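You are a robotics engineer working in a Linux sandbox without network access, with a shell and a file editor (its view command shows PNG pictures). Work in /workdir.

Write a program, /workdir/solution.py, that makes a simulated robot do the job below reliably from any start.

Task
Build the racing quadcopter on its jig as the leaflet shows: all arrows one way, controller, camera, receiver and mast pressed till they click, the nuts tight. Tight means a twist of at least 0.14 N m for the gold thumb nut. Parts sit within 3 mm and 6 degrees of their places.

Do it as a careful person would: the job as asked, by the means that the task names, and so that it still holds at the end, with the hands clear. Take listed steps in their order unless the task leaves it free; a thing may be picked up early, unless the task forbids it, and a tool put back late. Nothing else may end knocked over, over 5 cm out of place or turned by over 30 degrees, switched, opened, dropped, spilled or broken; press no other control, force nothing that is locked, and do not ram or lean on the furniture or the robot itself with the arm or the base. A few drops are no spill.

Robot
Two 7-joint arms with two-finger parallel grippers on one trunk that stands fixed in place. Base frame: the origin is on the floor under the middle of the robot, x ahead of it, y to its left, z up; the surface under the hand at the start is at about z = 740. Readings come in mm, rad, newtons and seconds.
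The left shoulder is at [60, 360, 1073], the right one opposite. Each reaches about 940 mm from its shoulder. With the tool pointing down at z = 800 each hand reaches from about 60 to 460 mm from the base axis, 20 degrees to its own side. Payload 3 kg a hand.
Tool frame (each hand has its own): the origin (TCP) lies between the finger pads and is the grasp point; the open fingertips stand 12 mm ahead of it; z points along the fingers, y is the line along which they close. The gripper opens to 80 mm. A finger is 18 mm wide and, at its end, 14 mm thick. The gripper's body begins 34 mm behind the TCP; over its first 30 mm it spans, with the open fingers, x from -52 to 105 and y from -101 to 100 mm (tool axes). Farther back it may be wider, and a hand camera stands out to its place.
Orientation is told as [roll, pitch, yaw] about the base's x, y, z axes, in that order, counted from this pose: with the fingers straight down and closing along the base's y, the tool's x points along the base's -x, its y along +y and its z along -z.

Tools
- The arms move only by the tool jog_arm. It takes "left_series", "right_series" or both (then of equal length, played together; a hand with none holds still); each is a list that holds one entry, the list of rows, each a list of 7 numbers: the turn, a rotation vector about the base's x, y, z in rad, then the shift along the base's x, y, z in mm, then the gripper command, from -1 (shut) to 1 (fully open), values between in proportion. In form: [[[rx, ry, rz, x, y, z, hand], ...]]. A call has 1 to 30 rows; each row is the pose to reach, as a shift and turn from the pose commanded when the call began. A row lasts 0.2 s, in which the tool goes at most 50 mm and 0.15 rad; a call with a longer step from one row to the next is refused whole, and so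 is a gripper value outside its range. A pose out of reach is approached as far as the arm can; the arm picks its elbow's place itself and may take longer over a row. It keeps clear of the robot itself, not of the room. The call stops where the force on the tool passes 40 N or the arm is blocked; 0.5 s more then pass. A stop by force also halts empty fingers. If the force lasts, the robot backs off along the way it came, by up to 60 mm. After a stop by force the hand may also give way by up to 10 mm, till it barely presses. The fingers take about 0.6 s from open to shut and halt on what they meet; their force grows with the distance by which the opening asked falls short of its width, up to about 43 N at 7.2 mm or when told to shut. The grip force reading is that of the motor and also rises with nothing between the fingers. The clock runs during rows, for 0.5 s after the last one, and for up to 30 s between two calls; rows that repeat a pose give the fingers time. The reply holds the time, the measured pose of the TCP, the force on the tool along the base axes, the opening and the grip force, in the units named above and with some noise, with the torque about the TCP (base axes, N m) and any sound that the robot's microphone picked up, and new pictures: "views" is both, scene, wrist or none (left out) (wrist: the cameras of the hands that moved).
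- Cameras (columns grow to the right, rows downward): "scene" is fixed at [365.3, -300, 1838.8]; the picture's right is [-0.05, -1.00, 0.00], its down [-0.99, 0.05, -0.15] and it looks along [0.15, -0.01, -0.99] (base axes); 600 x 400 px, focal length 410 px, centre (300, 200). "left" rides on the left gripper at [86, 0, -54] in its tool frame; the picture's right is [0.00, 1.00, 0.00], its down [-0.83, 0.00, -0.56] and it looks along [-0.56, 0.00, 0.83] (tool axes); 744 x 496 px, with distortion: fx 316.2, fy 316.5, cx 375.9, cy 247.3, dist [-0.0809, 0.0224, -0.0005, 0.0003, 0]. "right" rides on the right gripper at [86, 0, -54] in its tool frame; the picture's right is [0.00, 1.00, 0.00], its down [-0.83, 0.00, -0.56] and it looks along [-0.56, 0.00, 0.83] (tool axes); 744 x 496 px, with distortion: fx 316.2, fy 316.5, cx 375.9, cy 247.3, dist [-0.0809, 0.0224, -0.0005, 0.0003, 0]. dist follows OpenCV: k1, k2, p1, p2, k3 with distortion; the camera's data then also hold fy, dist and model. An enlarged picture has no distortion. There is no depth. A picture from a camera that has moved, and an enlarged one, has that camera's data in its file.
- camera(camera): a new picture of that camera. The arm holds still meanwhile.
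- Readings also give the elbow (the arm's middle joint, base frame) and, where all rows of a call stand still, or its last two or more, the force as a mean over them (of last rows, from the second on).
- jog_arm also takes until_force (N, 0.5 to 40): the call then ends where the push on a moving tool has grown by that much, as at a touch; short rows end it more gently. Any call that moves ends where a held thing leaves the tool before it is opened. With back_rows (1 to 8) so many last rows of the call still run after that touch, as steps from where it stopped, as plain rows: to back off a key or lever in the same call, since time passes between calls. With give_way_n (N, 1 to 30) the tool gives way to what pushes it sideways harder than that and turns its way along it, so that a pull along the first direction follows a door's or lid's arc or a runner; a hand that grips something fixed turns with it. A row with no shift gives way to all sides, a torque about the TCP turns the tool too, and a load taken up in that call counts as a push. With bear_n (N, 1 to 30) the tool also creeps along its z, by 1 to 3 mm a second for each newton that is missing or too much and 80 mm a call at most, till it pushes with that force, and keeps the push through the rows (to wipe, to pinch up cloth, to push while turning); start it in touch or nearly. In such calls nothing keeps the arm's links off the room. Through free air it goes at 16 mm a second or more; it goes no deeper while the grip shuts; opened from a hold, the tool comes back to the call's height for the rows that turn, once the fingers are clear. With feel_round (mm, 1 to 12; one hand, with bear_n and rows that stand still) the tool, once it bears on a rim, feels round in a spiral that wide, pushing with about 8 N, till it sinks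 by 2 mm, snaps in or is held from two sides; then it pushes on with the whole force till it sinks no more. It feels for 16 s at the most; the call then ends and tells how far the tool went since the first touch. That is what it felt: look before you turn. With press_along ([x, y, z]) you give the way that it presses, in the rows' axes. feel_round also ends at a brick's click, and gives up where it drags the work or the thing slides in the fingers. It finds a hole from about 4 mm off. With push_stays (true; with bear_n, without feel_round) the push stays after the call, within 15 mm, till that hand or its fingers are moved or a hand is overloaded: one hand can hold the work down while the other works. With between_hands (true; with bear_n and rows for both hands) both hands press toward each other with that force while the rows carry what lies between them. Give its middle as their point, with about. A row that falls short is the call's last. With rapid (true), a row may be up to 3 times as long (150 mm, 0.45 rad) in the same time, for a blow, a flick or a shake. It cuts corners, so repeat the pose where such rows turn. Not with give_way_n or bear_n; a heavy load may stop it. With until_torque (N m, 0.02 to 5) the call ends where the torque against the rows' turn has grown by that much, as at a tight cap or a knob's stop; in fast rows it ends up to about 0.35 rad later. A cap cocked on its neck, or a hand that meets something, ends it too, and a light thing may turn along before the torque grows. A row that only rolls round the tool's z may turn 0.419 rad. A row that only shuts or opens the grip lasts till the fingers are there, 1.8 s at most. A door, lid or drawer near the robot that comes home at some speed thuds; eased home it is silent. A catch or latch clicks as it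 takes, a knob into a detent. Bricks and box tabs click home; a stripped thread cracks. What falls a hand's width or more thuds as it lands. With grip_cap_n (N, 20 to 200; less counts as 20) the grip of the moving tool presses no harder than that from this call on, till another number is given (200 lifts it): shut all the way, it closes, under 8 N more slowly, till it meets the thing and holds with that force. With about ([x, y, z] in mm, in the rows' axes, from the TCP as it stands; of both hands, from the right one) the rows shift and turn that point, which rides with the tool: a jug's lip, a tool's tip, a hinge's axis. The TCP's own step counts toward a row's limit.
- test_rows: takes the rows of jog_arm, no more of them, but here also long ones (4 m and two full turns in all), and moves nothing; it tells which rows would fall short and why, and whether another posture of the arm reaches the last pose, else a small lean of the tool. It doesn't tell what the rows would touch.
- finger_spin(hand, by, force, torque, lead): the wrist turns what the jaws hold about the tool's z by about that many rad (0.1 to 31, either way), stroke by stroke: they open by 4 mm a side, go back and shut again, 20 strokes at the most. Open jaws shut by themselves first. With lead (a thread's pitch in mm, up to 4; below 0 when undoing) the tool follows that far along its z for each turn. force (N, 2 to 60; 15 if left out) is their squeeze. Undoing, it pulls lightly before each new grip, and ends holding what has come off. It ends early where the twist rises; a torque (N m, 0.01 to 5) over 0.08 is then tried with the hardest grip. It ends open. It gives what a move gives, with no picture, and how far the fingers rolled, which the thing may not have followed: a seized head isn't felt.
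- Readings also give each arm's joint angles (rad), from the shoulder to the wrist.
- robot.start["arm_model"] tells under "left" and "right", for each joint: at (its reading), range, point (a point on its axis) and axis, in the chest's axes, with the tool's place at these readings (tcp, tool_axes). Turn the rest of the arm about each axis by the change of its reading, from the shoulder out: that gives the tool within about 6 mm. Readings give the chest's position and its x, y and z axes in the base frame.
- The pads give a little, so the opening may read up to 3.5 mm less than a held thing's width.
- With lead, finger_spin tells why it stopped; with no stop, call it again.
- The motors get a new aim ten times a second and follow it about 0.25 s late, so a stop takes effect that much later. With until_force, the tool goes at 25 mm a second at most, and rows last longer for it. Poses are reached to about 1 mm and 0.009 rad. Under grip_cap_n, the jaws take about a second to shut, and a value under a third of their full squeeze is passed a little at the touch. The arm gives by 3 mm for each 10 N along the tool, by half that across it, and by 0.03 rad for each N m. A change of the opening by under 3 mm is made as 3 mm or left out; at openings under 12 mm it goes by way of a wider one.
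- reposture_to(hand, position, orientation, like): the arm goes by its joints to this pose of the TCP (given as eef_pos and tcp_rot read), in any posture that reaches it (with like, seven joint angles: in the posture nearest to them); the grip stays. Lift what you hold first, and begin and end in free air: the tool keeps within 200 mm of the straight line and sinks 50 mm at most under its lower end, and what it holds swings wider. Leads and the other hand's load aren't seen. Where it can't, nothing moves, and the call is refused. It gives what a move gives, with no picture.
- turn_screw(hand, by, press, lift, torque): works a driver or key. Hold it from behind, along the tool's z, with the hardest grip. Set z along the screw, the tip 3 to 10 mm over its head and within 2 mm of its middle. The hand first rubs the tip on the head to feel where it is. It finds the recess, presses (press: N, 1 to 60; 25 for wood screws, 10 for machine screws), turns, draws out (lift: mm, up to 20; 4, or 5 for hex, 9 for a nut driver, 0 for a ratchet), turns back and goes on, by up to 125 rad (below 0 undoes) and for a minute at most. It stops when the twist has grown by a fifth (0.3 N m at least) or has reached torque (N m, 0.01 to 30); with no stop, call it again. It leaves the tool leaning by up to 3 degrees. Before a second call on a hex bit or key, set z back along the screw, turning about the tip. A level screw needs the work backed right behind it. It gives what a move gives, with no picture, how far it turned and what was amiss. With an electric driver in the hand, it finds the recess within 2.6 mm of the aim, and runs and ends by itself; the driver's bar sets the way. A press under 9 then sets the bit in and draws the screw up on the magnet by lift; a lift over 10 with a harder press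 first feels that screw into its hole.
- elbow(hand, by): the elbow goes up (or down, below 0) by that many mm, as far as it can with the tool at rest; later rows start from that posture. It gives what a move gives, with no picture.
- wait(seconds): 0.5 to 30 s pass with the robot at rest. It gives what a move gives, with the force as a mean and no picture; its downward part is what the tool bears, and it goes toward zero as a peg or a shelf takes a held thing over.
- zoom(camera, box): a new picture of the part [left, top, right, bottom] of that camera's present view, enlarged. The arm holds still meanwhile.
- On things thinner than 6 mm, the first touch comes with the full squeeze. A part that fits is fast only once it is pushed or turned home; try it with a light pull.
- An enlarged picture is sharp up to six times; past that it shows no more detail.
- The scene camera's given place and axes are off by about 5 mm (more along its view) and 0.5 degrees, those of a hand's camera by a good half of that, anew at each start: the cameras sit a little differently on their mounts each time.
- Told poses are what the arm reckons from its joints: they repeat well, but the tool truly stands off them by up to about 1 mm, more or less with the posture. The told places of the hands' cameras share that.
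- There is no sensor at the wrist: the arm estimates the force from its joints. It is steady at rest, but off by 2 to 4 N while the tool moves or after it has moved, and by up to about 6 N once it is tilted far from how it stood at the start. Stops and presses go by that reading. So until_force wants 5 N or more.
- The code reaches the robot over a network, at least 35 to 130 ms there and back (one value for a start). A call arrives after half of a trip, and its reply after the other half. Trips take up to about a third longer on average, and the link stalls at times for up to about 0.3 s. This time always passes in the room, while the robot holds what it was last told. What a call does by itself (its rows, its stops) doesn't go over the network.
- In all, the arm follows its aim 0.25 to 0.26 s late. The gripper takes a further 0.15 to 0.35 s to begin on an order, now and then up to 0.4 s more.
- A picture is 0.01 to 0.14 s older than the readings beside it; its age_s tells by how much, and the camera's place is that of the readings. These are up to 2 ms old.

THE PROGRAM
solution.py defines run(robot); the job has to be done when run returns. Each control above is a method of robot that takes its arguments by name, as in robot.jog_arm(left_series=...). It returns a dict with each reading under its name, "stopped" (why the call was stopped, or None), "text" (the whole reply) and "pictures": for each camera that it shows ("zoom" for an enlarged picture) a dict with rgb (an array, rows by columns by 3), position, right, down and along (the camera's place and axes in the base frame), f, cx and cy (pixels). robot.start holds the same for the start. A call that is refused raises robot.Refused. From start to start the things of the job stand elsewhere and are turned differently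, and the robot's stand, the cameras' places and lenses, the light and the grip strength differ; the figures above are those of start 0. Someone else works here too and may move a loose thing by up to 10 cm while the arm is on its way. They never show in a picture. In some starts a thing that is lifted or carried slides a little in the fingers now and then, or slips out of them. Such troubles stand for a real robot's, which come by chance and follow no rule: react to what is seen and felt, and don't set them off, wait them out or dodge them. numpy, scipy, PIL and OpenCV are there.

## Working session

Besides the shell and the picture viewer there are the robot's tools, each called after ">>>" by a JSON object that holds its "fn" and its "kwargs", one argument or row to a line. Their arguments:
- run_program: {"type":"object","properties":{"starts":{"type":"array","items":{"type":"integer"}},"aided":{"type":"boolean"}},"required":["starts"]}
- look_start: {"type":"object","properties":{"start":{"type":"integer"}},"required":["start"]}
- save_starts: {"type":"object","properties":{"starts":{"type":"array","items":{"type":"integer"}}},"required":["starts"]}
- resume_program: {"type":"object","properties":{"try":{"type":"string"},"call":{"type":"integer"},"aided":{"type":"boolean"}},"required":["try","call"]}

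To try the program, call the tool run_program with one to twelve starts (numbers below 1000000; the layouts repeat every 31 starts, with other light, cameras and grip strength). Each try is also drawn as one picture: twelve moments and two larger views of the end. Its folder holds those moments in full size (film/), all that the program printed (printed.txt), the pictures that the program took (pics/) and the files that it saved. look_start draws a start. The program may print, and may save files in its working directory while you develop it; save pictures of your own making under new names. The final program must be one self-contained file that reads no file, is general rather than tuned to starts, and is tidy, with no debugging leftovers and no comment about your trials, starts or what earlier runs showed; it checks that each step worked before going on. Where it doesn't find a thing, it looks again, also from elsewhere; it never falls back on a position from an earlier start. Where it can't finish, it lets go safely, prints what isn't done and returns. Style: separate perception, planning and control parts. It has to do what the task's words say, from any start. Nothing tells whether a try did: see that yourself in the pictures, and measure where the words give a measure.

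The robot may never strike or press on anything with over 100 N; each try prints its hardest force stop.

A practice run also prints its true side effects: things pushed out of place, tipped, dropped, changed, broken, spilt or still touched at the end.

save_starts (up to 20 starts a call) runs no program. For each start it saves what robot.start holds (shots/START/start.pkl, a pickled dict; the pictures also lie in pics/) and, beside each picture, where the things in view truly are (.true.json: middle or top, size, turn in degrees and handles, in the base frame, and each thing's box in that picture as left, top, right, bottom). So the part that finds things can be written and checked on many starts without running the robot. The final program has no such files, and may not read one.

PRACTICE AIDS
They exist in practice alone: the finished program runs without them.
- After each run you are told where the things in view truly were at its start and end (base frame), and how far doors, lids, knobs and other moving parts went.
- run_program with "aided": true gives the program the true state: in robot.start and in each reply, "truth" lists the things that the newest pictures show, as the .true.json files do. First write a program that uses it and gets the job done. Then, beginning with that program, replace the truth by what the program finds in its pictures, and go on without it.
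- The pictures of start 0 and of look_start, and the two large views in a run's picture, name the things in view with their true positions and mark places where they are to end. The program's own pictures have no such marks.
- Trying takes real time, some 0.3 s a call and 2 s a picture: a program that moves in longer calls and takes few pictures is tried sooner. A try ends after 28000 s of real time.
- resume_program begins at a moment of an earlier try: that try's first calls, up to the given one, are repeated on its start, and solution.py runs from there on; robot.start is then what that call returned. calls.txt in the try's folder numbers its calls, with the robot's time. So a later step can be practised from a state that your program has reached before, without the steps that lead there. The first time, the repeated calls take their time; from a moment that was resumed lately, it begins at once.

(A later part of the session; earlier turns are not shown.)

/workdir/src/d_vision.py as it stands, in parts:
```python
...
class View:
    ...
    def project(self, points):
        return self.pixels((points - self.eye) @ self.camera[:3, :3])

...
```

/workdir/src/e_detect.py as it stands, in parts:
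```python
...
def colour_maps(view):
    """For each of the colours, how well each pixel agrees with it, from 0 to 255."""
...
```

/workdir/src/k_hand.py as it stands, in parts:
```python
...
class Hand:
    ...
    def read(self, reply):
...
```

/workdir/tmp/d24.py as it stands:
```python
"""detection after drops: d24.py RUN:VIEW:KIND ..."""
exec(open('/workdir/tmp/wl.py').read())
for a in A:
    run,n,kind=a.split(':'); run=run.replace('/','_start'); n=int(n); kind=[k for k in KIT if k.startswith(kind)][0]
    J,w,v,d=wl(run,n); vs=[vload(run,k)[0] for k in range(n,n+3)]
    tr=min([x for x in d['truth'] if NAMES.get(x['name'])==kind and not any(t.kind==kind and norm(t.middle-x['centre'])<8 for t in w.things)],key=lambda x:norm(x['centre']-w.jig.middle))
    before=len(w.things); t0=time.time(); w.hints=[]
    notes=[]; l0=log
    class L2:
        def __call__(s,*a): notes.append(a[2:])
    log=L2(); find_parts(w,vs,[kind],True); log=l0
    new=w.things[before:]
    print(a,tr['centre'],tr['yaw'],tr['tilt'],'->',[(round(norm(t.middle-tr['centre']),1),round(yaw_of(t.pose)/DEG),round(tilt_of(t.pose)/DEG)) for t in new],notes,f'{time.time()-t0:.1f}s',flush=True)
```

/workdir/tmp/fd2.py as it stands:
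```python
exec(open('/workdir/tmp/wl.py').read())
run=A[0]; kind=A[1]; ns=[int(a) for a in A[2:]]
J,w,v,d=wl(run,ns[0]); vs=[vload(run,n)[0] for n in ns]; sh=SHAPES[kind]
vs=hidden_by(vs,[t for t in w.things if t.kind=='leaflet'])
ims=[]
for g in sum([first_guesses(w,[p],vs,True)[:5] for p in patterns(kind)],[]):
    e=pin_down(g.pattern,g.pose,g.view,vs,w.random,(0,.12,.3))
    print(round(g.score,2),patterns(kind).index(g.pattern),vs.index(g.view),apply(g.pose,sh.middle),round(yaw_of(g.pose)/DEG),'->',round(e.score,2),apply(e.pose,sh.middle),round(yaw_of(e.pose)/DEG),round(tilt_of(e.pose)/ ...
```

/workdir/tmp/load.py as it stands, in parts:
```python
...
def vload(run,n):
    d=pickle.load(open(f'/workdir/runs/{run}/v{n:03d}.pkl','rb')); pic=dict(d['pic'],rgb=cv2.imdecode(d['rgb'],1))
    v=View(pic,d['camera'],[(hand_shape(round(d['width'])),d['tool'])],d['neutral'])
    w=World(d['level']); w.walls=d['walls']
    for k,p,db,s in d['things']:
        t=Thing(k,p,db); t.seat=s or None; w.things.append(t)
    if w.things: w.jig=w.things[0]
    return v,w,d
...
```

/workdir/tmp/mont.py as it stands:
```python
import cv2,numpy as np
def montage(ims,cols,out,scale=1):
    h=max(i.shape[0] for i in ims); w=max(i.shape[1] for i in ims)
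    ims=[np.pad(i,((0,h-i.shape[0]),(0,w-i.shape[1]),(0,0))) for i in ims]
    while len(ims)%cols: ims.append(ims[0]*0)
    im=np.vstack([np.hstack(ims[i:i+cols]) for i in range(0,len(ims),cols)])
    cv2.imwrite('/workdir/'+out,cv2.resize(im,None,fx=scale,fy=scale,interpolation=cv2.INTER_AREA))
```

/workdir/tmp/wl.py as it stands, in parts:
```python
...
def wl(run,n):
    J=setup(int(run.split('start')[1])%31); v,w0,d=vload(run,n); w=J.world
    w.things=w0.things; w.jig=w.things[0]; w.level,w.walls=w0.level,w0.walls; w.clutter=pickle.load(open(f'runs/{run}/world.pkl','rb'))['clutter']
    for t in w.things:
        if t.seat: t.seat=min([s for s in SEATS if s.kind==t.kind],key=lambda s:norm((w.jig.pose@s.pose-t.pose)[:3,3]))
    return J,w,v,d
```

```bash
cd /workdir && cat src/j_tactics.py; cat dev.py; diff -r bak/src_034 src | head -200
```

```text
# =====================================================================================
# Planning, part 4: what to do next with a part.
# A goal is what the part is wanted for: a seat to fill, or a far part to draw nearer with it.
# =====================================================================================

Move = namedtuple("Move", "side grasp direct")  # direct: in this grasp the part can serve its goal at once


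def turn_between(start, end):
    return norm(step_between(start, end)[3:])


class Tactics:
    def __init__(self, world, planners):
        self.world, self.planners, self.verdicts = world, planners, {}

    def nearest_side(self, thing):
        return min(self.planners, key=lambda side: norm(thing.middle - self.planners[side].arm.shoulder))

    def side_for(self, goal):
        return self.nearest_side(goal) if isinstance(goal, Thing) else "right"

    def last_seat(self, thing):
        return self.world.open_seats(thing.kind)[-1]

    def strain(self, side, pose):
        return strain(self.planners[side].arm.stretch(pose))

    def easy(self, side, grasp):
        return grasp.roomy and self.strain(side, grasp.pose) == 0 and not (grasp.pinch.skew and grasp.pinch.cost > 3)

    def can_take(self, side, grasp):
        """Whether the arm gets to the grasp, to the place above it, and to the place from which it looks at it."""
        planner = self.planners[side]
        if not planner.reaches(grasp.pose):
            return False
        poses = planner.viewpoint(grasp.pose), planner.hover(grasp.pose, FULLY_OPEN, None)
        return poses[0] is not None and planner.reaches(*poses, grasp.pose)

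    def all_grasps(self, thing, things):
        """Pairs of side and grasp that are not plainly too far; the skew ones come last."""
        for pinches in (PINCHES[thing.kind], skew_pinches(thing)):
            for grasp, side in itertools.product(grasps(self.world, thing, things, pinches), ("right", "left")):
                if self.planners[side].arm.stretch(grasp.pose) < WRIST_REACH:
                    yield side, grasp

    def seat_poses(self, seat, load, start):
        """The (tool pose, opening to let go) pairs with which the right hand can seat the load, best first."""
        options = seat_options(self.world, seat, load)
        options.sort(key=lambda option: option[0] + 0.1 * turn_between(start, option[1])
                     + 0.15 * abs(heading_of(option[1])))
        return ((pose, opening) for _, pose, opening in options if self.planners["right"].reaches(pose))

    def strokes(self, target, load, things):
        """The strokes on a far part that the nearer arm can make with this load, best first."""
        planner = self.planners[self.nearest_side(target)]
        for start, pull, cost in itertools.islice(strokes(self.world, load, target, planner.arm, things), 40):
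            if planner.reaches(start, raised(start, 40)):
                pulls = (pull, pull * min(1, 45 / norm(pull)))
                yield from itertools.islice(
                    (Stroke(start, pull, cost) for pull in pulls if planner.reaches(start, shift(*pull) @ start)), 1)

    def least_stroke_cost(self, target):
        """What the best stroke on a far part would cost, however the motor arm had to be held for it."""
        middles = [thing.middle for thing in [target] + self.world.loose() if thing.kind not in HOES]
        case = "stroke", len(self.world.fixed()), *np.round(np.ravel(middles) / 4)
        if case not in self.verdicts:
            things = self.world.others(target, *self.world.loose(*HOES))
            firsts = [next(self.strokes(target, load, things), None) for load in hoe_loads()]
            self.verdicts[case] = min((stroke.cost for stroke in firsts if stroke), default=np.inf)
        return self.verdicts[case]

    def serves(self, thing, grasp, goal):
        load = load_of(thing, grasp.pose, grasp.pinch)
        if isinstance(goal, Thing):
            stroke = is_hoe(load) and next(self.strokes(goal, load, self.world.others(thing, goal)), None)
            return stroke and stroke.cost < self.least_stroke_cost(goal) + 1.5
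        return grasp.firm and any(self.seat_poses(goal, load, grasp.pose))

    def first_release(self, thing, grasp):
        load = load_of(thing, grasp.pose, grasp.pinch)
        return next(iter(releases(self.world.level, load)), None)

    def promising(self, thing, goal, things):
        """Whether a part that lay there could next be used for the goal, or at least be turned toward upright."""
        side, turns = self.side_for(goal), turns_to_upright(thing.kind)[rest_of(thing.kind, thing.pose)]
        for grasp in grasps(self.world, thing, things, PINCHES[thing.kind]):
            if self.easy(side, grasp):
                release = turns and self.first_release(thing, grasp)
                useful = release and release.turns < turns if turns else self.serves(thing, grasp, goal)
                if useful and self.can_take(side, grasp):
                    return True
        return False

    def set_downs(self, side, load, start, goal, avoid=(), picky=True):
        """Tool poses at which to let go of the load, each with the part's pose then; if picky, nearer its goal."""
        world, thing, planner = self.world, load.thing, self.planners[side]
        things = world.others(thing)
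        later = things + ([] if isinstance(goal, Thing) else world.to_come(goal))
        spots = free_spots(world, thing, [planner.arm.shoulder, self.planners[self.side_for(goal)].arm.shoulder], avoid)
        for release, spot in itertools.product(releases(world.level, load)[:2], spots):
            ahead = heading_of(start) - heading_of(release.pose @ inverse(load.hold))
            frames = np.array([flat(*spot, 0, ahead + k * np.pi / 6) for k in sorted(range(-6, 6), key=abs)])
            tools = frames @ release.pose @ inverse(load.hold)
            points = placed(frames @ release.rest, part_points(thing.kind))
            free = world.heights(points[..., :2], ROOMY, things).max(1) < world.level + 1
            free &= (world.clutter_at(points) > world.level + 1).mean(1) < 0.1
            free &= hand_rise(world, tools, opening_for(load), things, WIDE) < 0.6
            usable = ((tool, frame @ release.rest) for frame, tool in zip(frames[free], tools[free])
                      if self.strain(side, tool) == 0 and planner.reaches(tool, raised(tool, 80))
                      and (not picky or self.promising(Thing(thing.kind, frame @ release.rest, 2.0), goal, later)))
            yield from itertools.islice(usable, 2)

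    def ways_to_be_rid_of(self, side, load, start, goal, avoid):
        """Set-downs that bring the load nearer to its goal, then any others, and last the place that it came from."""
        for picky in (True, False):
            yield from itertools.islice(self.set_downs(side, load, start, goal, avoid, picky), 4)
        tool = load.thing.pose @ inverse(load.hold)
        rise = max(0.0, hand_rise(self.world, tool[None], load.pinch.width, self.world.others(load.thing))[0])
        if rise < 6:
            yield raised(tool, rise), load.thing.pose

    def direct_moves(self, thing, goal, start):
        side, options = self.side_for(goal), grasps(self.world, thing, self.world.others(thing), PINCHES[thing.kind])
        for grasp in sorted(options, key=lambda grasp: self.effort(side, grasp, start)):
            if self.strain(side, grasp.pose) < 3 and self.serves(thing, grasp, goal) and self.can_take(side, grasp):
                yield Move(side, grasp, True)

    def effort(self, side, grasp, start):
        return (grasp.cost + 0.25 * turn_between(start, grasp.pose) + 0.1 * abs(heading_of(grasp.pose))
                + self.strain(side, grasp.pose) + (side == "left") * (0.3 + max(0.0, -grasp.pose[1, 3]) / 150))

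    def moves(self, thing, goal, at_once, starts):
        """The ways to take a part with the hands that stand at these starts, best first."""
        if at_once and self.side_for(goal) in starts:
            yield from self.direct_moves(thing, goal, starts[self.side_for(goal)])
        ranked = []
        for side, grasp in self.all_grasps(thing, self.world.others(thing)):
            release = side in starts and self.first_release(thing, grasp)
            if release:
                ranked.append((10 * release.turns + release.cost + self.effort(side, grasp, starts[side]), side, grasp))
        reachable = (entry for entry in sorted(ranked, key=lambda entry: entry[0]) if self.can_take(*entry[1:]))
        for _, side, grasp in itertools.islice(reachable, 12):
            load = load_of(thing, grasp.pose, grasp.pinch)
            if any(self.set_downs(side, load, grasp.pose, goal)):
                yield Move(side, grasp, False)

    def awkward(self, thing):
        """Whether a part would be hard to take, if it stayed where it is until its turn."""
        place = thing.kind, *np.round(thing.middle / 4)
        if place not in self.verdicts:
            later = self.world.fixed() + self.world.to_come(self.last_seat(thing))
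            self.verdicts[place] = not any(self.easy(side, grasp) and self.can_take(side, grasp)
                                           for side, grasp in self.all_grasps(thing, later))
        return self.verdicts[place]

    def fewest_in_the_way(self, thing, ways):
        """The loose parts that block that one of the ways which has the fewest; a way is a test for one part."""
        near = [other for other in self.world.loose() if other is not thing and norm(other.middle - thing.middle) < 330]
        blockers = ([other for other in near if blocks(other)] for blocks in itertools.islice(ways, 25))
        return min(blockers, key=len, default=None)

    def pinch_blockers(self, thing):
        """The loose parts that keep the hands from a part; None if no hand would reach it even without them."""
        return self.fewest_in_the_way(thing, (
            lambda other, grasp=grasp: hand_rise(self.world, grasp.pose[None], grasp.opening, [other])[0] > 0.05
            for side, grasp in self.all_grasps(thing, self.world.fixed()) if self.can_take(side, grasp)))

    def stroke_blockers(self, target):
        """The loose parts that are in the way of drawing a far part nearer; None if it cannot be done anyhow."""
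        def blocks(other, stroke, load):
            shares = np.linspace(0, min(1, 70 / norm(stroke.pull)), 8)[:, None, None]
            bar = apply(load.hold, part_points(load.thing.kind))
            hand = np.vstack([bar, finger_points(load.pinch.width), PALM_POINTS])
            outline = at_height(apply(target.pose, part_points(target.kind))[:, :2], target.low[2] + 4)
            points = np.vstack([outline, apply(stroke.start, hand)]) + shares * stroke.pull
            return (other.heights(points, WIDE + 2) > points[..., 2] - 3).any()

        options = [(stroke, load) for load in hoe_loads()
                   for stroke in itertools.islice(self.strokes(target, load, self.world.fixed()), 3)]
        options.sort(key=lambda option: option[0].cost)
        ways = (functools.partial(blocks, stroke=stroke, load=load) for stroke, load in options)
        return self.fewest_in_the_way(target, ways)
import glob,pickle,time,sys
sys.path.insert(0,'/workdir')
for f_ in sorted(glob.glob('/workdir/src/[a-y]_*.py')): exec(compile(open(f_).read(),f_,'exec'))
np.set_printoptions(suppress=True,precision=2,linewidth=170)
import devlog; log=devlog.Log(); LIMIT=99
cv2.setNumThreads(1)
def inject(first,last,p=1.0,near=130):
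    """drop each of the parts for seats first..last once, near the build"""
    import os
    rng=np.random.default_rng(int(os.getcwd().split('start')[-1])+int(os.getcwd().split('runs/')[-1][:3])); done=set(); plain=Hand.reposture
    def reposture(h,pose,joints):
        w=log.world; k=20-len(w.open_seats())
        if h.load and first<=k<=last and k not in done and h.load.thing.kind==SEATS[k].kind and norm((pose[:3,3]-w.jig.middle)[:2])<near:
            way=np.linspace(h.joints,joints,30); P=h.arm.forward(way)[0]; ok=np.flatnonzero(norm((P[:,:3,3]-w.jig.middle)[:,:2])<near)
            done.add(k)
            if len(ok) and rng.random()<p:
                i=rng.choice(ok); plain(h,P[i],way[i]); load,h.load=h.load,None; h.grip(min(80,load.pinch.width+14)); h.hold_still(3); log.say('inject',load.thing.kind,h.pose[:3,3].round()); raise Dropped
        return plain(h,pose,joints)
    Hand.reposture=reposture
_Job=Job; HIGH=True
class Proxy:
    def __init__(s,r): s.r=r
    def __getattr__(s,k):
        a=getattr(s.r,k)
        if k not in('camera','zoom'): return a
        def f(**kw):
            x=a(**kw); log.seen=x.get('truth'); return x
        return f
Job=lambda robot:_Job(Proxy(robot))
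def inject2(seats,tilt=0.6,spread=70):
    """toss each of the parts for these seats once over the build"""
    import os
    rng=np.random.default_rng(int(os.getcwd().split('start')[-1])+1000*int(os.getcwd().split('runs/')[-1][:3])); done=set(); plain=Handler.fit
    def fit(s,h,seat):
        w=s.world; k=20-len(w.open_seats())
        if k in seats and k not in done:
            done.add(k); pl=s.rig.planners[h.side]
            for _ in range(12):
                tool=turn(*rng.uniform(-tilt,tilt,2)*[.7,1],0)@turn(z=rng.uniform(-1,1))@h.pose
                mid=apply(tool@h.load.hold,h.load.thing.shape.middle)
                tool=shift(*(w.jig.middle+[*rng.uniform(-spread,spread,2),30]-mid))@tool
                tool=pl.hover(tool,h.width+16,h.load,0)
                if HIGH: tool=raised(tool,max(0,w.level+92-tool[2,3]))
                if pl.reaches(tool) and s.rig.travel(h,tool):
                    load,h.load=h.load,None; h.opening=min(80,load.pinch.width+14)
                    a=rng.uniform(0,6.28); h.jog([np.r_[8*np.cos(a)*j,8*np.sin(a)*j,j,0,0,0] for j in range(1,6)]); h.hold_still(3)
                    log.say('inject',load.thing.kind,h.pose[:3,3].round()); raise Dropped
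        return plain(s,h,seat)
    Handler.fit=fit
diff -r bak/src_034/b_models.py src/b_models.py
101a102,103
> ARM_FALLS = [(-0.07, 1, 0.08), (-0.07, -1, 0.08), (-0.22, 0.9, 1), (-0.22, -0.9, 1), (0, 0, 1)]
> PROPPED = [(0, 1, -0.62), (0, -1, -0.62)]  # on an edge, against the studs
103,108c105,109
<     "bottom plate": [(0, 0, 1), (0, 1, 0.09), (0, -1, 0.09)], "deck plate": [(0, 0.25, 1), (0, -0.25, 1)],
<     "top plate": [(0, 0.2, 1), (0, -0.2, 1)], "orange arm": [(-0.07, 1, 0.08), (-0.07, -1, 0.08)],
<     "white arm": [(-0.07, 1, 0.08), (-0.07, -1, 0.08)], "power board": [(0, 0, 1), (1, 0, 0)] + SIDES,
<     "controller": [(0, 0, 1), (1, 0, 0), (-1, 0, 0)] + SIDES, "receiver": SIDES + [(0, 0, 1), (1, 0, 0)],
<     "camera": SIDES + [(0, 0, 1), (-1, 0, 0)], "standoff": [(0, 1, 0)], "nut": [(0, 0, 1), (0, 1, 0)],
<     "mast": [(0, 1, -0.14), (0, 0, 1)]}
---
>     "bottom plate": [(0, 0, 1), (0, 1, 0.09), (0, -1, 0.09)], "deck plate": PROPPED, "top plate": PROPPED,
>     "orange arm": ARM_FALLS, "white arm": ARM_FALLS,
>     "power board": [(0, 0, 1), (1, 0, 0)] + SIDES, "controller": [(0, 0, 1), (1, 0, 0), (-1, 0, 0)] + SIDES,
>     "receiver": SIDES + [(0, 0, 1), (1, 0, 0)], "camera": SIDES + [(0, 0, 1), (-1, 0, 0)], "standoff": [(0, 1, 0)],
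>     "nut": [(0, 0, 1), (0, 1, 0)], "mast": [(0, 1, -0.14), (0, 0, 1)]}
118c119
<     """The poses in which a thing can lie on a level top; upright comes first."""
---
>     """The poses in which a thing can come to rest over a level top; upright comes first."""
diff -r bak/src_034/e_detect.py src/e_detect.py
91c91
<         if COLOURS[self.main] != "grey":
---
>         if COLOURS[self.main] != "grey" or len(areas) == 1:  # the table is grey too, so marks are the better sign
119c119
<     def guesses(self, view, level, random, within):
---
>     def guesses(self, world, view, level, within):
121c121
<         guesses = []
---
>         guesses, random = [], world.random
123a124
>             patches &= view.covered([world.jig.body]) if COLOURS[key] == "grey" else 1
287c288
<                for guess in pattern.guesses(view, level, world.random, within) if guess.score > 0.4]
---
>                for guess in pattern.guesses(world, view, level, within) if guess.score > 0.4]
diff -r bak/src_034/f_sense.py src/f_sense.py
224a225,236
> 
> 
> def knocked_off(views, thing, world):
>     """Whether the pictures show enough of a part's seat, and show that it no longer sits there."""
>     over = [other for other in world.others(thing)
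>             if other.kind in KIT and (not other.seat or other.low[2] > thing.low[2] + 1)]
>     views = best_views(thing.shape, thing.pose, hidden_by(views, over)) if views else []
>     if not any(view.sees(apply(thing.pose, thing.shape.points)).mean() > 0.3 for view in views):
>         return False
>     pose, score = refine(thing.shape, thing.pose, views, [1.5, 1.5, 0.5, 0.01, 0.01, 0.02], (2, 1.2, 0.8), 200)
>     log("  on seat?", thing.kind, round(score, 2), round(judge(patterns(thing.kind)[0], pose, views), 2))  #dev
>     return score < 0.42 and judge(patterns(thing.kind)[0], pose, views) < 0.3
diff -r bak/src_034/i_grasp.py src/i_grasp.py
53c53
<         middles, lines = np.array([(x, 0, 4) for x in (47, 40, 54)]), [unit(cross(UP, thing.pose[:3, 0]))]
---
>         middles, lines = np.array([(x, 0, 4) for x in range(0, 105, 8)]), [unit(cross(UP, thing.pose[:3, 0]))]
58a59
>         cost = 2.5 + (thing.kind in HOES) * abs(middle[0] - 48) / 25
60c61
<             pinches.append(Pinch(tuple(point), tuple(along), np.ptp(extent), 5, 0.8, 2.5, True))
---
>             pinches.append(Pinch(tuple(point), tuple(along), np.ptp(extent), 5, 0.8, cost, True))
76,77c77,78
<         shut = np.maximum(finger_rise(world, poses, pinch.width, things) + spare,
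<                           palm_rise(world, poses, things + [thing]))
---
>         shut = np.max([finger_rise(world, poses, width, things) + spare for width in [pinch.width] + [0] * pinch.skew]
>                       + [palm_rise(world, poses, things + [thing])], axis=0)
141a143,147
> def to_topple(load):
>     """Whether the load is a motor arm that lies upside down, which no pinch can turn onto its side."""
>     return load.pinch.skew and load.thing.kind in HOES and load.thing.pose[2, 2] < -0.5
> 
> 
143c149
<     return min(load.pinch.width + 9, FULLY_OPEN)
---
>     return min(load.pinch.width + 9 + 15 * to_topple(load), FULLY_OPEN)
149c155
<     A skew load keeps its side down, or else is put down as aslant as it lay, to settle by itself.
---
>     A skew load keeps its side down, or else is put down aslant, to settle or to roll on by itself.
151,153c157,161
<     kind, found, lay = load.thing.kind, [], rest_of(load.thing.kind, load.thing.pose)
<     attitudes = [(number, rest, 0) for number, rest in enumerate(rests(kind)) if number == lay or not load.pinch.skew]
<     attitudes += [(lay, grounded(load.thing.shape, load.thing.pose), 3)] * load.pinch.skew
---
>     kind, shape, found, lay = load.thing.kind, load.thing.shape, [], rest_of(load.thing.kind, load.thing.pose)
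>     attitudes = [(rest, 0, 0) for number, rest in enumerate(rests(kind)) if number == lay or not load.pinch.skew]
>     attitudes += [(grounded(shape, load.thing.pose), 0, 3)] * load.pinch.skew
>     if to_topple(load):
>         attitudes = [(grounded(shape, load.thing.pose @ turn(x=0.42 * way)), way, 0) for way in (1, -1)]
156,157c164,165
<     for number, rest, price in attitudes:
<         if kind in ROUND and number:
---
>     for rest, roll, price in attitudes:
>         if kind in ROUND and rest_of(kind, rest):
165c173
<             pose = raised(pose, -lowest(load.thing.shape, pose))
---
>             pose = raised(pose, -lowest(shape, pose))
167,169c175,178
<             if drop < (2.5 if load.thing.shape.radius < 50 else 7) and (pose @ inverse(load.hold))[2, 2] < -0.35:
<                 found.append(Release(turns_to_upright(kind)[number], price + 4 * lean + drop / 3,
<                                      raised(pose, level + drop), laid_flat(kind, rest, level, 1e4 * UP)))
---
>             if drop < (2.5 if shape.radius < 50 else 7) and (pose @ inverse(load.hold))[2, 2] < -0.35:
>                 end = laid_flat(kind, rest @ turn(x=roll), level, 1e4 * UP)
>                 found.append(Release(turns_to_upright(kind)[rest_of(kind, end)], price + 4 * lean + drop / 3,
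>                                      raised(pose, level + drop), end))
diff -r bak/src_034/j_tactics.py src/j_tactics.py
30c30
<         return grasp.roomy and self.strain(side, grasp.pose) == 0
---
>         return grasp.roomy and self.strain(side, grasp.pose) == 0 and not (grasp.pinch.skew and grasp.pinch.cost > 3)
diff -r bak/src_034/l_rig.py src/l_rig.py
184a185,197
>         self.check_build(views)
> 
>     def check_build(self, views):
>         """Takes note of parts that have been knocked off the build, as they can be until the deck plate is on."""
>         world = self.world
>         built = [thing for thing in world.things if thing.seat and world.open_seats("deck plate")]
>         large_unseen = any(SHAPES[kind].radius > 50 for kind in self.missing_kinds())  # it might hide the build
>         if not large_unseen and any(knocked_off(views, thing, world) for thing in built):
>             views = self.look_at(world.jig.middle + 20 * UP, 3)
>             off = [thing for thing in built if knocked_off(views, thing, world)]
>             log.say("knocked off", [thing.kind for thing in off])  #dev
>             world.things = world.others(*(built if world.occupant(SEATS[0]) in off else off))
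>             find_parts(world, views, self.missing_kinds(), tumbled=True)
diff -r bak/src_034/m_job.py src/m_job.py
61c61,63
<         if not (7 if pinch.skew else max(1, pinch.width - 4.5)) < hand.width < pinch.width + 2.5 + 6 * pinch.skew:
---
>         thinnest = 1 if thing.kind in HOES else 7  # a part in a skew pinch may turn its thin side to the pads
>         least = thinnest if pinch.skew else max(1, pinch.width - 4.5)
>         if not least < hand.width < pinch.width + 2.5 + 6 * pinch.skew:
65c67
<         hand.load, hand.least_width = load, 7 if pinch.skew else max(1, hand.width - 4.5)
---
>         hand.load, hand.least_width = load, thinnest if pinch.skew else max(1, hand.width - 4.5)
249c251
<         self.tidied = Counter()
---
>         self.tidied, self.tried = Counter(), Counter()
320,335c322,345
<     def fill(self, seat):
<         home, tried = (self.world.jig.pose @ seat.pose)[:3, 3], Counter()
<         for _ in range(16):
<             self.tidy(seat)
<             if not self.world.loose(seat.kind):
<                 self.scout.search(seat.kind)
<             if not self.world.loose(seat.kind):
<                 raise Unfinished(f"no {seat.kind} is to be seen")
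<             things = self.world.loose(seat.kind)
<             things.sort(key=lambda thing: norm(thing.middle - home) + 60 * tried[thing])
<             tried[things[0]] += 1
<             if not any(self.advance(thing, seat, True) for thing in things):
<                 raise Unfinished(f"the {seat.kind} cannot be reached")
<             if self.world.occupant(seat):
<                 return
<         raise Unfinished(f"the {seat.kind} does not go onto its place")
---
>     def work_on(self, seat):
>         """One step toward filling the first open seat, unless it turns out that an earlier one is open again."""
>         self.tidy(seat)
>         if not self.world.loose(seat.kind):
>             self.scout.search(seat.kind)
>         if self.world.open_seats()[0] is not seat:
>             return
>         home, things = (self.world.jig.pose @ seat.pose)[:3, 3], self.world.loose(seat.kind)
>         if not things:
>             raise Unfinished(f"no {seat.kind} is to be seen")
>         things.sort(key=lambda thing: norm(thing.middle - home) + 60 * self.tried[thing])
>         self.tried[things[0]] += 1
>         if not any(self.advance(thing, seat, True) for thing in things):
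>             raise Unfinished(f"the {seat.kind} cannot be reached")
> 
>     def build(self):
>         """Fills the seats in their order."""
>         steps = Counter()
>         while seats := self.world.open_seats():
>             if len(SEATS) - len(seats) >= LIMIT: break  #dev
>             steps[len(seats)] += 1
>             if steps[len(seats)] > 16:
>                 raise Unfinished(f"the {seats[0].kind} does not go onto its place")
>             self.work_on(seats[0])
352,353c362
<         for seat in SEATS[:LIMIT]:
<             job.fill(seat)
---
>         job.build()
```

```bash
cd /workdir && cp -r src bak/src_ctx14_start && export OMP_NUM_THREADS=1 && cat tmp/wl.py tmp/mv3.py; python3 tmp/d24.py 037/227:105:deck 037/233:120:deck 037/225:88:deck 027/115:50:deck; python3 tmp/mv3.py 037/227:105 037/233:120 037/225:88 027/115:50
```

```text
"""wl(run,view) -> mock Job with the world saved at that view"""
import sys; A=sys.argv[1:]; sys.argv=sys.argv[:1]; __name__='x'
exec(open('/workdir/tmp/mock.py').read())
def wl(run,n):
    J=setup(int(run.split('start')[1])%31); v,w0,d=vload(run,n); w=J.world
    w.things=w0.things; w.jig=w.things[0]; w.level,w.walls=w0.level,w0.walls; w.clutter=pickle.load(open(f'runs/{run}/world.pkl','rb'))['clutter']
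    for t in w.things:
        if t.seat: t.seat=min([s for s in SEATS if s.kind==t.kind],key=lambda s:norm((w.jig.pose@s.pose-t.pose)[:3,3]))
    return J,w,v,d
exec(open('/workdir/tmp/load.py').read())
ims=[]
for a in sys.argv[1:]:
    r,n=a.split(':'); r=r.replace('/','_start'); vshow(r,[int(n)],cols=1,over=False); im=cv2.imread('/workdir/tmp/o.png'); cv2.putText(im,a,(10,400),0,0.7,(0,0,255),2); ims.append(im)
while len(ims)%3: ims.append(ims[0]*0)
cv2.imwrite('/workdir/tmp/o.png',np.vstack([np.hstack(ims[i:i+3]) for i in range(0,len(ims),3)]))
037/227:105:deck [647.0, -123.0, 792.0] -90.0 68 -> [] [(array([647., -45., 790.]), 0.39, 69), (array([641., -55., 808.]), 0.36, 69)] 18.6s
037/233:120:deck [651.0, -130.0, 791.0] -179.0 53 -> [] [(array([ 664., -133.,  802.]), 0.37, 56), (array([557., 275., 776.]), 0.38, 6)] 15.6s
037/225:88:deck [631.0, -42.0, 791.0] -56.0 55 -> [] [(array([631., -42., 791.]), 0.53, 54), (array([631., -42., 790.]), 0.53, 54)] 19.6s
027/115:50:deck [679.0, -166.0, 777.0] -64.0 35 -> [(np.float64(7.0), -61, 58)] [(array([ 678., -166.,  775.]), 0.65, 35)] 10.0s
```

View /workdir/tmp/o.png

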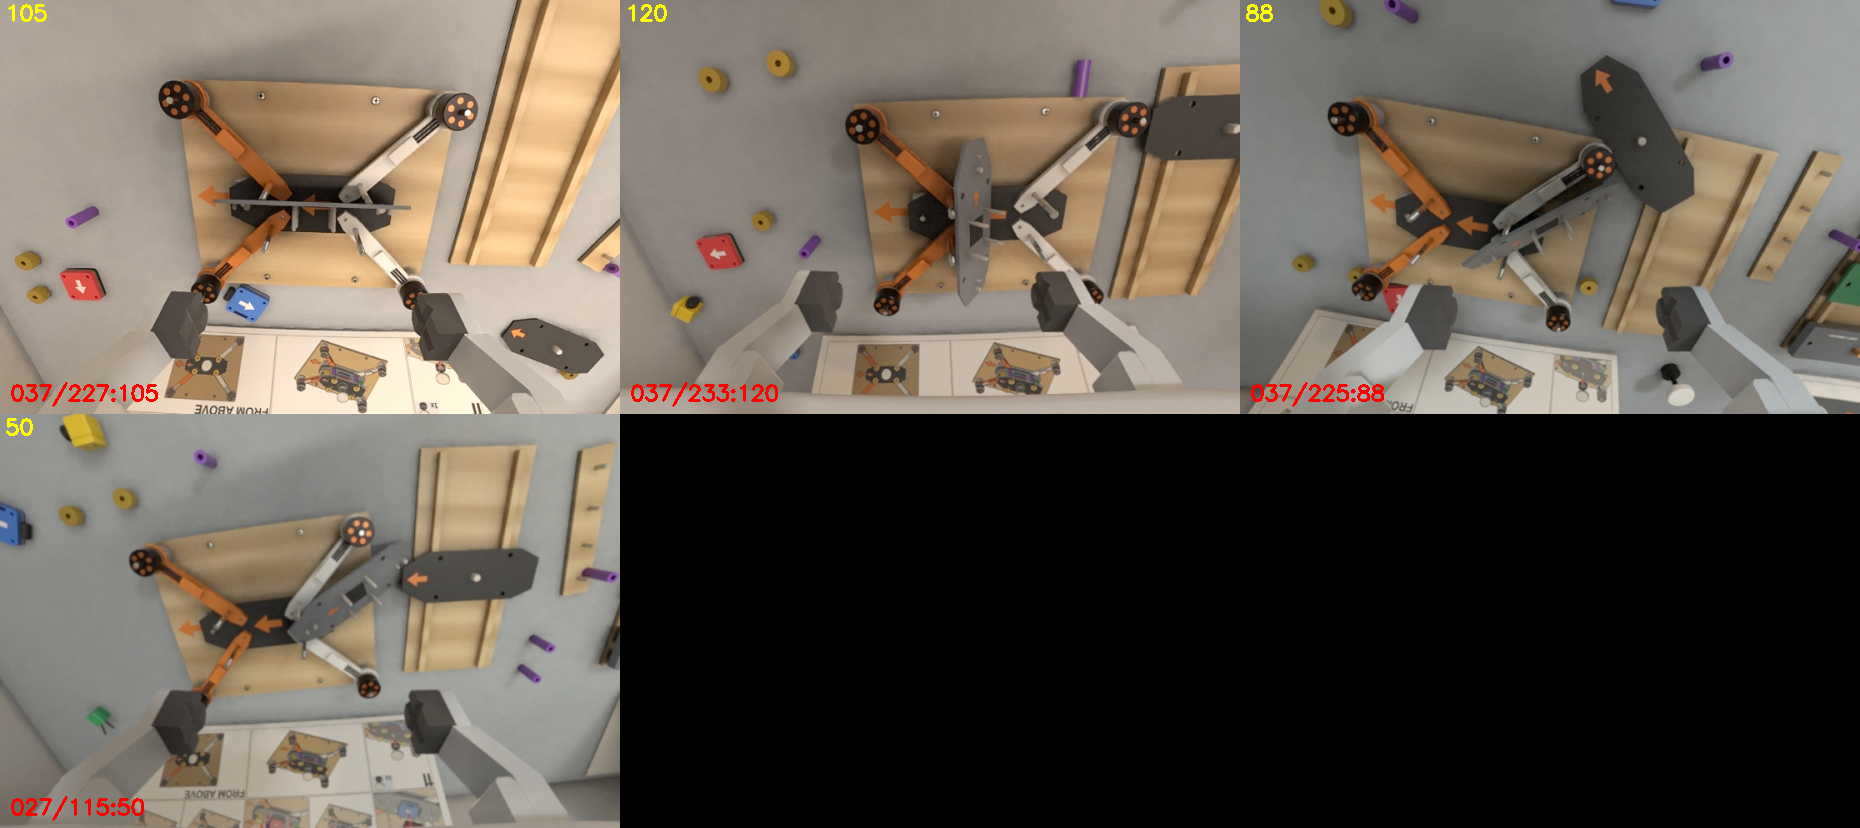

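```bash
cd /workdir && export OMP_NUM_THREADS=1 && cat tmp/load.py | head -80; python3 tmp/fd2.py 037_start233 'deck plate' 120 121 122; cat > tmp/d25.py <<'E'
exec(open('/workdir/tmp/wl.py').read())
ims=[]
for a in A:
    run,n=a.split(':'); run=run.replace('/','_start'); n=int(n)
    for k in range(n,n+3):
        v,w,d=vload(run,k); c=colour_maps(v); p=v.project(w.things[0].middle[None]+[0,0,30])[0].astype(int)
        m=np.dstack([c[COLOURS.index('grey')],c[COLOURS.index('black')],c[COLOURS.index('orange')]])
        x0=np.clip(p[0]-150,0,444); y0=np.clip(p[1]-125,0,246)
        ims.append(np.vstack([cv2.resize(im[y0:y0+250,x0:x0+300],None,fx=1.0,fy=1.0) for im in (v.rgb[...,::-1],m)]))
while len(ims)%6: ims.append(ims[0]*0)
cv2.imwrite('/workdir/tmp/o.png',np.vstack([np.hstack(ims[i:i+6]) for i in range(0,len(ims),6)]))
E
python3 tmp/d25.py 037/227:105 037/233:120 037/225:88 027/115:50
```

```text
import sys,pickle,glob,json,time,os
sys.path[:0]=['/workdir/tmp','/workdir']
log=lambda *a:None
for f_ in sorted(glob.glob('/workdir/src/[a-y]_*.py')): exec(compile(open(f_).read(),f_,'exec'))
from mont import montage
np.set_printoptions(suppress=True,precision=2,linewidth=170)
def campose(p):
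    T=np.eye(4); R=np.array([p['right'],p['down'],p['along']]).T; u,_,v=np.linalg.svd(R); T[:3,:3]=u@v; T[:3,3]=p['position']; return T
def draw(view,items,most=1500,gamma=.7,scale=1):
    im=(255*(view.rgb[:,:,::-1]/255.)**gamma).astype('u1').copy()
    if scale!=1: im=cv2.resize(im,None,fx=scale,fy=scale,interpolation=cv2.INTER_CUBIC)
    for sh,T in items:
        for p in outline(sh,T,view,most)[1]: cv2.circle(im,tuple((((p+.5)*scale-.5)*16).astype(int)),11,(0,255,0),-1,cv2.LINE_AA,4)
    return im
NAMES={'bottom plate':'bottom plate','orange motor arm':'orange arm','white motor arm':'white arm','grey deck plate':'deck plate','blue power board':'power board','purple standoff':'standoff','top plate':'top plate','red flight controller':'controller','yellow nose camera':'camera','green tail receiver':'receiver','white compass mast':'mast','gold thumb nut':'nut'}
def truepose(t):
    k=NAMES[t['name']]; return k,shift(*t['centre'])@turn(0,0,t['yaw']*DEG)@(turn(np.pi/2,0,0) if k=='camera' and t['tilt']>80 else np.eye(4))@shift(*-SHAPES[k].middle)
def vload(run,n):
    d=pickle.load(open(f'/workdir/runs/{run}/v{n:03d}.pkl','rb')); pic=dict(d['pic'],rgb=cv2.imdecode(d['rgb'],1))
    v=View(pic,d['camera'],[(hand_shape(round(d['width'])),d['tool'])],d['neutral'])
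    w=World(d['level']); w.walls=d['walls']
    for k,p,db,s in d['things']:
        t=Thing(k,p,db); t.seat=s or None; w.things.append(t)
    if w.things: w.jig=w.things[0]
    return v,w,d
def vshow(run,ns,out='tmp/o.png',cols=3,over=True):
    ims=[]
    for n in ns:
        v,w,d=vload(run,n); it=[(t.shape,d['tool']@d['load'][1] if d['load'] and False else t.pose) for t in w.things]
        if d['load']: it.append((SHAPES[d['load'][0]],d['tool']@d['load'][1]))
        im=draw(v,it if over else [],400); im=cv2.resize(im,(620,414),interpolation=cv2.INTER_AREA); cv2.putText(im,str(n),(5,20),0,.7,(0,255,255),2); ims.append(im)
    while len(ims)%cols and len(ims)>cols: ims.append(ims[0]*0)
    cv2.imwrite('/workdir/'+out,np.vstack([np.hstack(ims[i:i+cols]) for i in range(0,len(ims),cols)]))
0.81 0 2 [772.4  276.48 750.48] 1 -> 0.37 [764.55 248.26 767.22] 6 7 [0.78] [False] [] []
0.8 0 1 [463.51 142.73 759.48] 121 -> 0.37 [474.17  82.77 798.52] 113 29 [0.78] [False] [] []
0.79 0 2 [ 748.08 -244.61  771.48] 59 -> 0.27 [ 748.66 -244.25  771.48] 60 0 [0.78] [False] [] []
0.78 0 0 [ 761.73 -247.25  750.48] 38 -> 0.29 [ 774.96 -248.71  740.16] 37 8 [0.75] [False] [] []
0.78 0 2 [ 752.63 -244.57  771.48] 74 -> 0.27 [ 748.84 -244.17  771.49] 60 0 [0.78] [False] [] []
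0.88 1 1 [ 653.57 -129.76  787.83] 0 -> 0.29 [ 653.84 -130.41  789.46] -178 53 [0.41] [False] ['bottom plate'] ['bottom plate']
0.82 1 1 [ 647.18 -132.23  799.83] 1 -> 0.37 [ 650.79 -130.52  789.89] -179 53 [0.46] [False] ['bottom plate'] []
0.75 1 0 [ 724.79 -144.66  796.83] -167 -> 0.34 [ 668.99 -156.88  838.05] -175 77 [0.78] [False] [] []
0.75 1 0 [ 710.72 -145.34  796.83] -167 -> 0.37 [ 685.66 -162.29  823.71] 180 92 [0.76] [False] [] []
0.74 1 2 [ 698.74 -148.77  817.83] -169 -> 0.31 [ 686.2  -153.72  827.38] -177 78 [0.78] [ True] [] []
0.79 2 2 [ 659.54 -134.63  799.83] 180 -> 0.69 [ 650.83 -130.5   789.8 ] -179 53 [0.85] [False] ['bottom plate'] []
0.78 2 1 [ 724.74 -134.56  793.83] -82 -> 0.31 [ 730.64 -141.6   787.05] -83 72 [0.79] [False] [] []
0.77 2 1 [ 667.52 -130.98  796.83] -176 -> 0.69 [ 650.86 -130.48  789.71] -179 53 [0.85] [False] ['bottom plate'] []
0.74 2 0 [ 616.4  -130.87  784.83] -173 -> 0.43 [ 617.64 -131.17  789.43] 179 54 [0.75] [False] [] []
0.73 2 0 [ 669.78 -127.82  793.83] -176 -> 0.69 [ 650.83 -130.5   789.8 ] -179 53 [0.85] [False] ['bottom plate'] []
```

View /workdir/tmp/o.png

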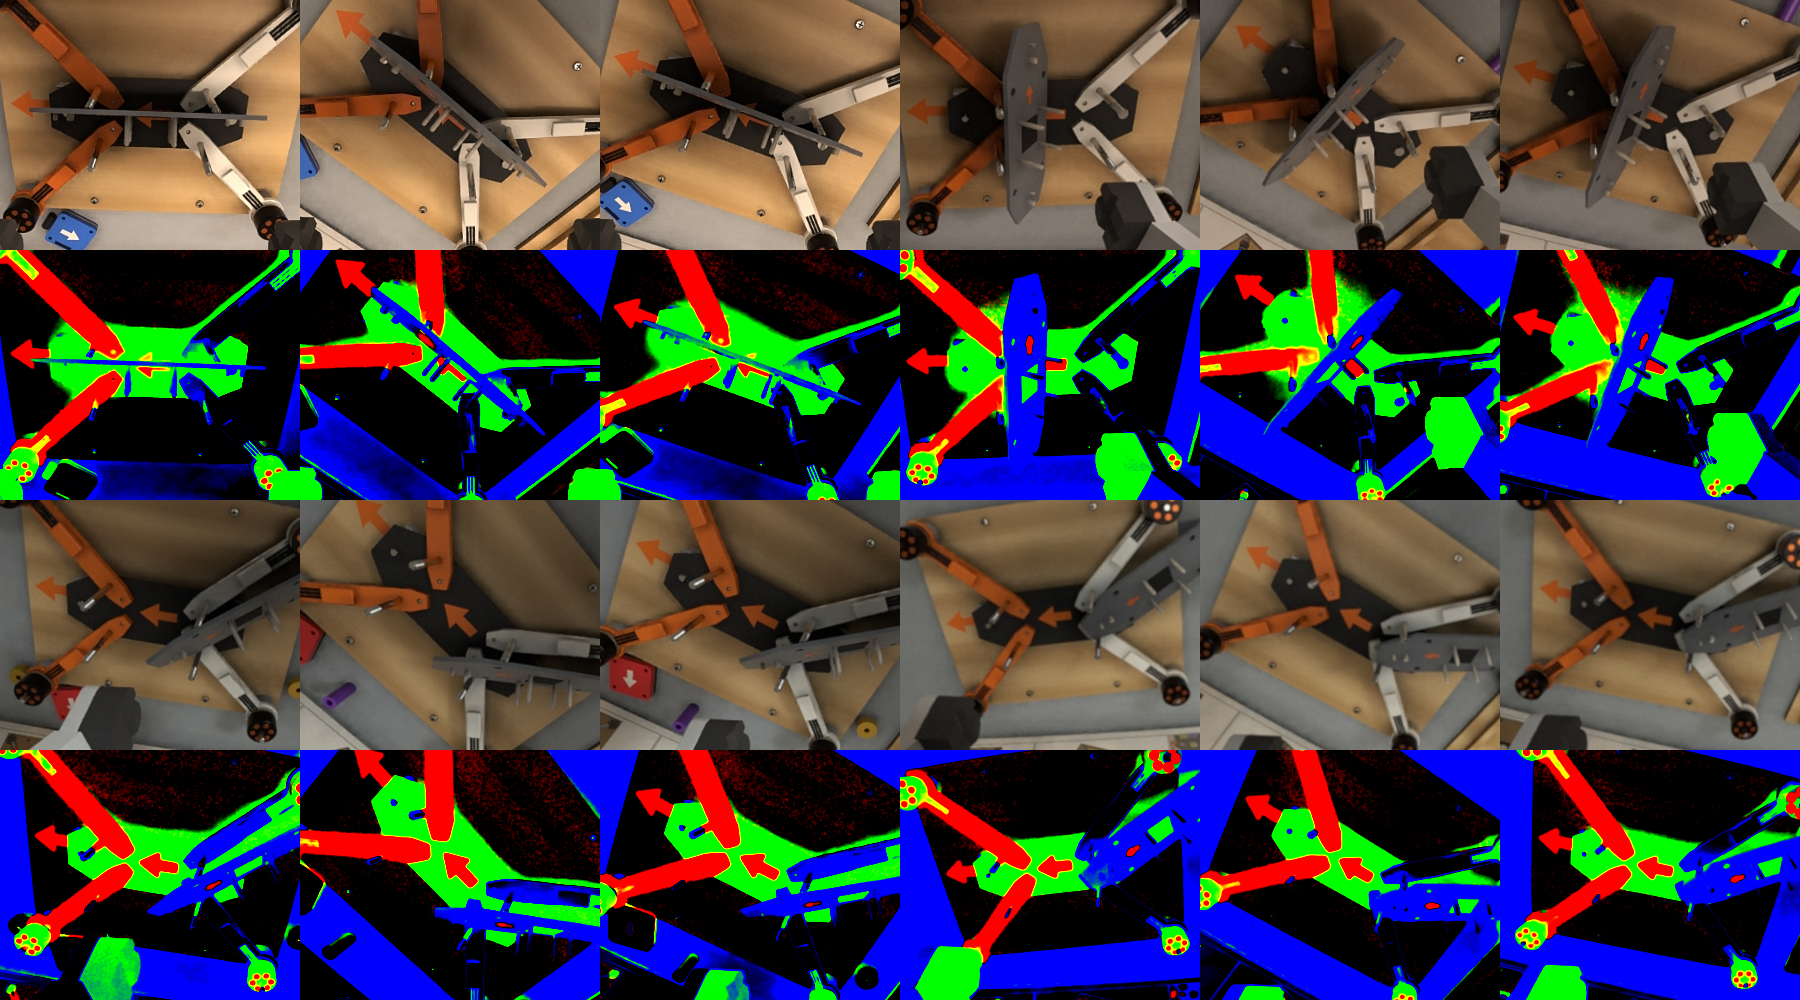

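```bash
cd /workdir; for d in bak/src_ctx9_start bak/src_ctx10_start bak/src_ctx11_start bak/src_ctx12_start bak/src_033; do echo $d; grep -h -A2 "def alike" $d/*.py | head -4; done; cat tmp/drops.py; python3 tmp/drops.py 0 'deck|top' | head -50
```

```text
bak/src_ctx9_start
bak/src_ctx10_start
bak/src_ctx11_start
bak/src_ctx12_start
def alike(kind, other_kind):
    return SHAPES[kind].colours[0] == SHAPES[other_kind].colours[0] or "plate" in kind and "plate" in other_kind

bak/src_033
def alike(kind, other_kind):
    return SHAPES[kind].colours[0] == SHAPES[other_kind].colours[0] or "plate" in kind and "plate" in other_kind

import glob,re,collections,pickle,os,sys,numpy as np
NAMES={'bottom plate':'bottom plate','orange motor arm':'orange arm','white motor arm':'white arm','grey deck plate':'deck plate','blue power board':'power board','purple standoff':'standoff','top plate':'top plate','red flight controller':'controller','yellow nose camera':'camera','green tail receiver':'receiver','white compass mast':'mast','gold thumb nut':'nut'}
for f in sorted(glob.glob(f'runs/{sys.argv[1]}*/log.txt')):
    run=f.split('/')[1]
    L=open(f).read().split('\n')
    try: jig=pickle.load(open(f'runs/{run}/world.pkl','rb'))['things'][0][1][:2,3]
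    except Exception: continue
    for i,l in enumerate(L):
        m=re.search(r' dropped (.*?) \[(.*)\]',l)
        if m and re.search(sys.argv[2],m[1]+(' INJ' if ' inject ' in L[i-1] else ' nat')):
            p=np.array(m[2].split(),float); n=np.linalg.norm(p[:2]-jig)
            v=next((int(x.split()[1]) for x in L[i:] if x.startswith('   view')),None); tr=''
            if v and os.path.exists(f'runs/{run}/v{v:03d}.pkl'):
                d=pickle.load(open(f'runs/{run}/v{v:03d}.pkl','rb'))
                c=[t for t in d.get('truth') or [] if isinstance(t,dict) and NAMES.get(t['name'])==m[1]]
                c.sort(key=lambda t:np.linalg.norm(np.array(t['centre'][:2])-p[:2]))
                tr=[(t['centre'],t['yaw'],t['tilt']) for t in c[:1]]
            fo=next((x.split('found')[1] for x in L[i:] if ' found '+m[1] in x),'')
            print(run,'INJ' if ' inject ' in L[i-1] else 'nat',m[1],p,round(n),'v',v,tr,'|',fo)
021_start106 nat deck plate [ 426. -164.  786.] 228 v 51 [] |  deck plate [ 425. -167.  750.] 0.77 0
021_start95 nat top plate [ 655. -201.  836.] 19 v 108 [] |  top plate [ 693. -233.  764.] 0.25 7
027_start113 INJ deck plate [ 591. -246.  936.] 94 v 77 [([582.0, -259.0, 786.0], -92.0, 23)] |  deck plate [ 582. -259.  785.] 0.84 22
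027_start115 INJ deck plate [ 682. -217.  859.] 56 v 50 [([679.0, -166.0, 777.0], -64.0, 35)] |  deck plate [ 678. -167.  777.] 0.65 36
027_start119 INJ top plate [665. -70. 861.] 52 v 122 [([658.0, -70.0, 807.0], -99.0, 34)] |  top plate [658. -69. 806.] 0.79 32
027_start121 INJ top plate [666. -53. 857.] 69 v 119 [([670.0, -13.0, 782.0], -95.0, 28)] |  top plate [670. -13. 781.] 0.72 27
027_start122 nat top plate [341. 240. 786.] 474 v 102 [([343.0, 240.0, 749.0], 6.0, 2)] |  top plate [343. 239. 748.] 0.86 2
029_start156 nat top plate [582.  83. 835.] 215 v 105 [([579.0, 84.0, 760.0], -160.0, 10)] |  top plate [579.  82. 758.] 0.83 10
029_start157 nat deck plate [ 507. -168.  897.] 152 v 59 [([521.0, -191.0, 756.0], -174.0, 3)] |  deck plate [ 521. -191.  756.] 0.77 4
030_start167 nat top plate [ 518. -152.  806.] 148 v 13 [([529.0, -138.0, 758.0], -46.0, 18)] |  top plate [ 530. -138.  756.] 0.89 18
030_start170 nat deck plate [496.  61. 805.] 237 v 42 [([495.0, 65.0, 755.0], 99.0, 7)] |  deck plate [496.  66. 754.] 0.77 7
030_start170 nat deck plate [ 603. -148.  872.] 55 v 50 [([571.0, -143.0, 765.0], -149.0, 10)] |  deck plate [ 571. -143.  765.] 0.8 10
030_start174 nat deck plate [ 489. -120.  812.] 168 v 54 [([484.0, -108.0, 751.0], 97.0, 0)] |  deck plate [ 484. -108.  751.] 0.75 0
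033_start189 nat deck plate [590. -27. 891.] 111 v 62 [([603.0, -34.0, 794.0], -19.0, 16)] |  deck plate [603. -35. 792.] 0.75 16
033_start190 nat top plate [573. 103. 837.] 236 v 16 [([556.0, 108.0, 761.0], 84.0, 0)] |  top plate [556. 108. 761.] 0.88 1
033_start190 nat deck plate [487.  62. 837.] 244 v 58 [([457.0, 110.0, 755.0], -164.0, 2)] |  deck plate [458. 110. 754.] 0.8 2
037_start222 INJ deck plate [ 652. -108.  846.] 12 v 84 [([672.0, -126.0, 775.0], 1.0, 6)] |  deck plate [ 672. -125.  775.] 0.82 7
037_start224 INJ deck plate [601. -88. 838.] 58 v 85 [([616.0, -116.0, 790.0], -29.0, 26)] |  deck plate [ 617. -117.  790.] 0.82 26
037_start225 INJ deck plate [610. -42. 854.] 87 v 88 [([631.0, -42.0, 791.0], -56.0, 55)] |  deck plate [595.  -9. 751.] 0.36 0
037_start226 INJ deck plate [ 608. -142.  849.] 88 v 113 [([559.0, -183.0, 771.0], -154.0, 15)] |  deck plate [ 559. -183.  771.] 0.81 15
037_start227 INJ deck plate [ 664. -169.  853.] 51 v 93 [([642.0, -147.0, 795.0], 95.0, 49)] |  deck plate [ 643. -147.  793.] 0.79 48
037_start227 nat deck plate [ 630. -151.  851.] 37 v 97 [([643.0, -151.0, 795.0], 88.0, 50)] |  deck plate [ 650. -150.  784.] 0.68 40
037_start227 nat deck plate [ 651. -120.  847.] 1 v 105 [([647.0, -123.0, 792.0], -90.0, 68)] |  deck plate [519. -96. 755.] 0.45 166
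037_start228 INJ deck plate [ 630. -200.  855.] 28 v 97 [([555.0, -209.0, 757.0], 107.0, 0)] |  deck plate [ 555. -210.  757.] 0.81 1
037_start230 INJ deck plate [696. -87. 837.] 57 v 107 [([746.0, -65.0, 762.0], -139.0, 8)] |  deck plate [745. -66. 763.] 0.77 8
037_start232 INJ deck plate [ 642. -173.  837.] 54 v 99 [([598.0, -186.0, 782.0], 138.0, 0)] |  deck plate [ 597. -186.  781.] 0.81 0
037_start233 INJ deck plate [ 637. -174.  846.] 55 v 120 [([651.0, -130.0, 791.0], -179.0, 53)] |  deck plate [ 517. -176.  754.] 0.46 166
```

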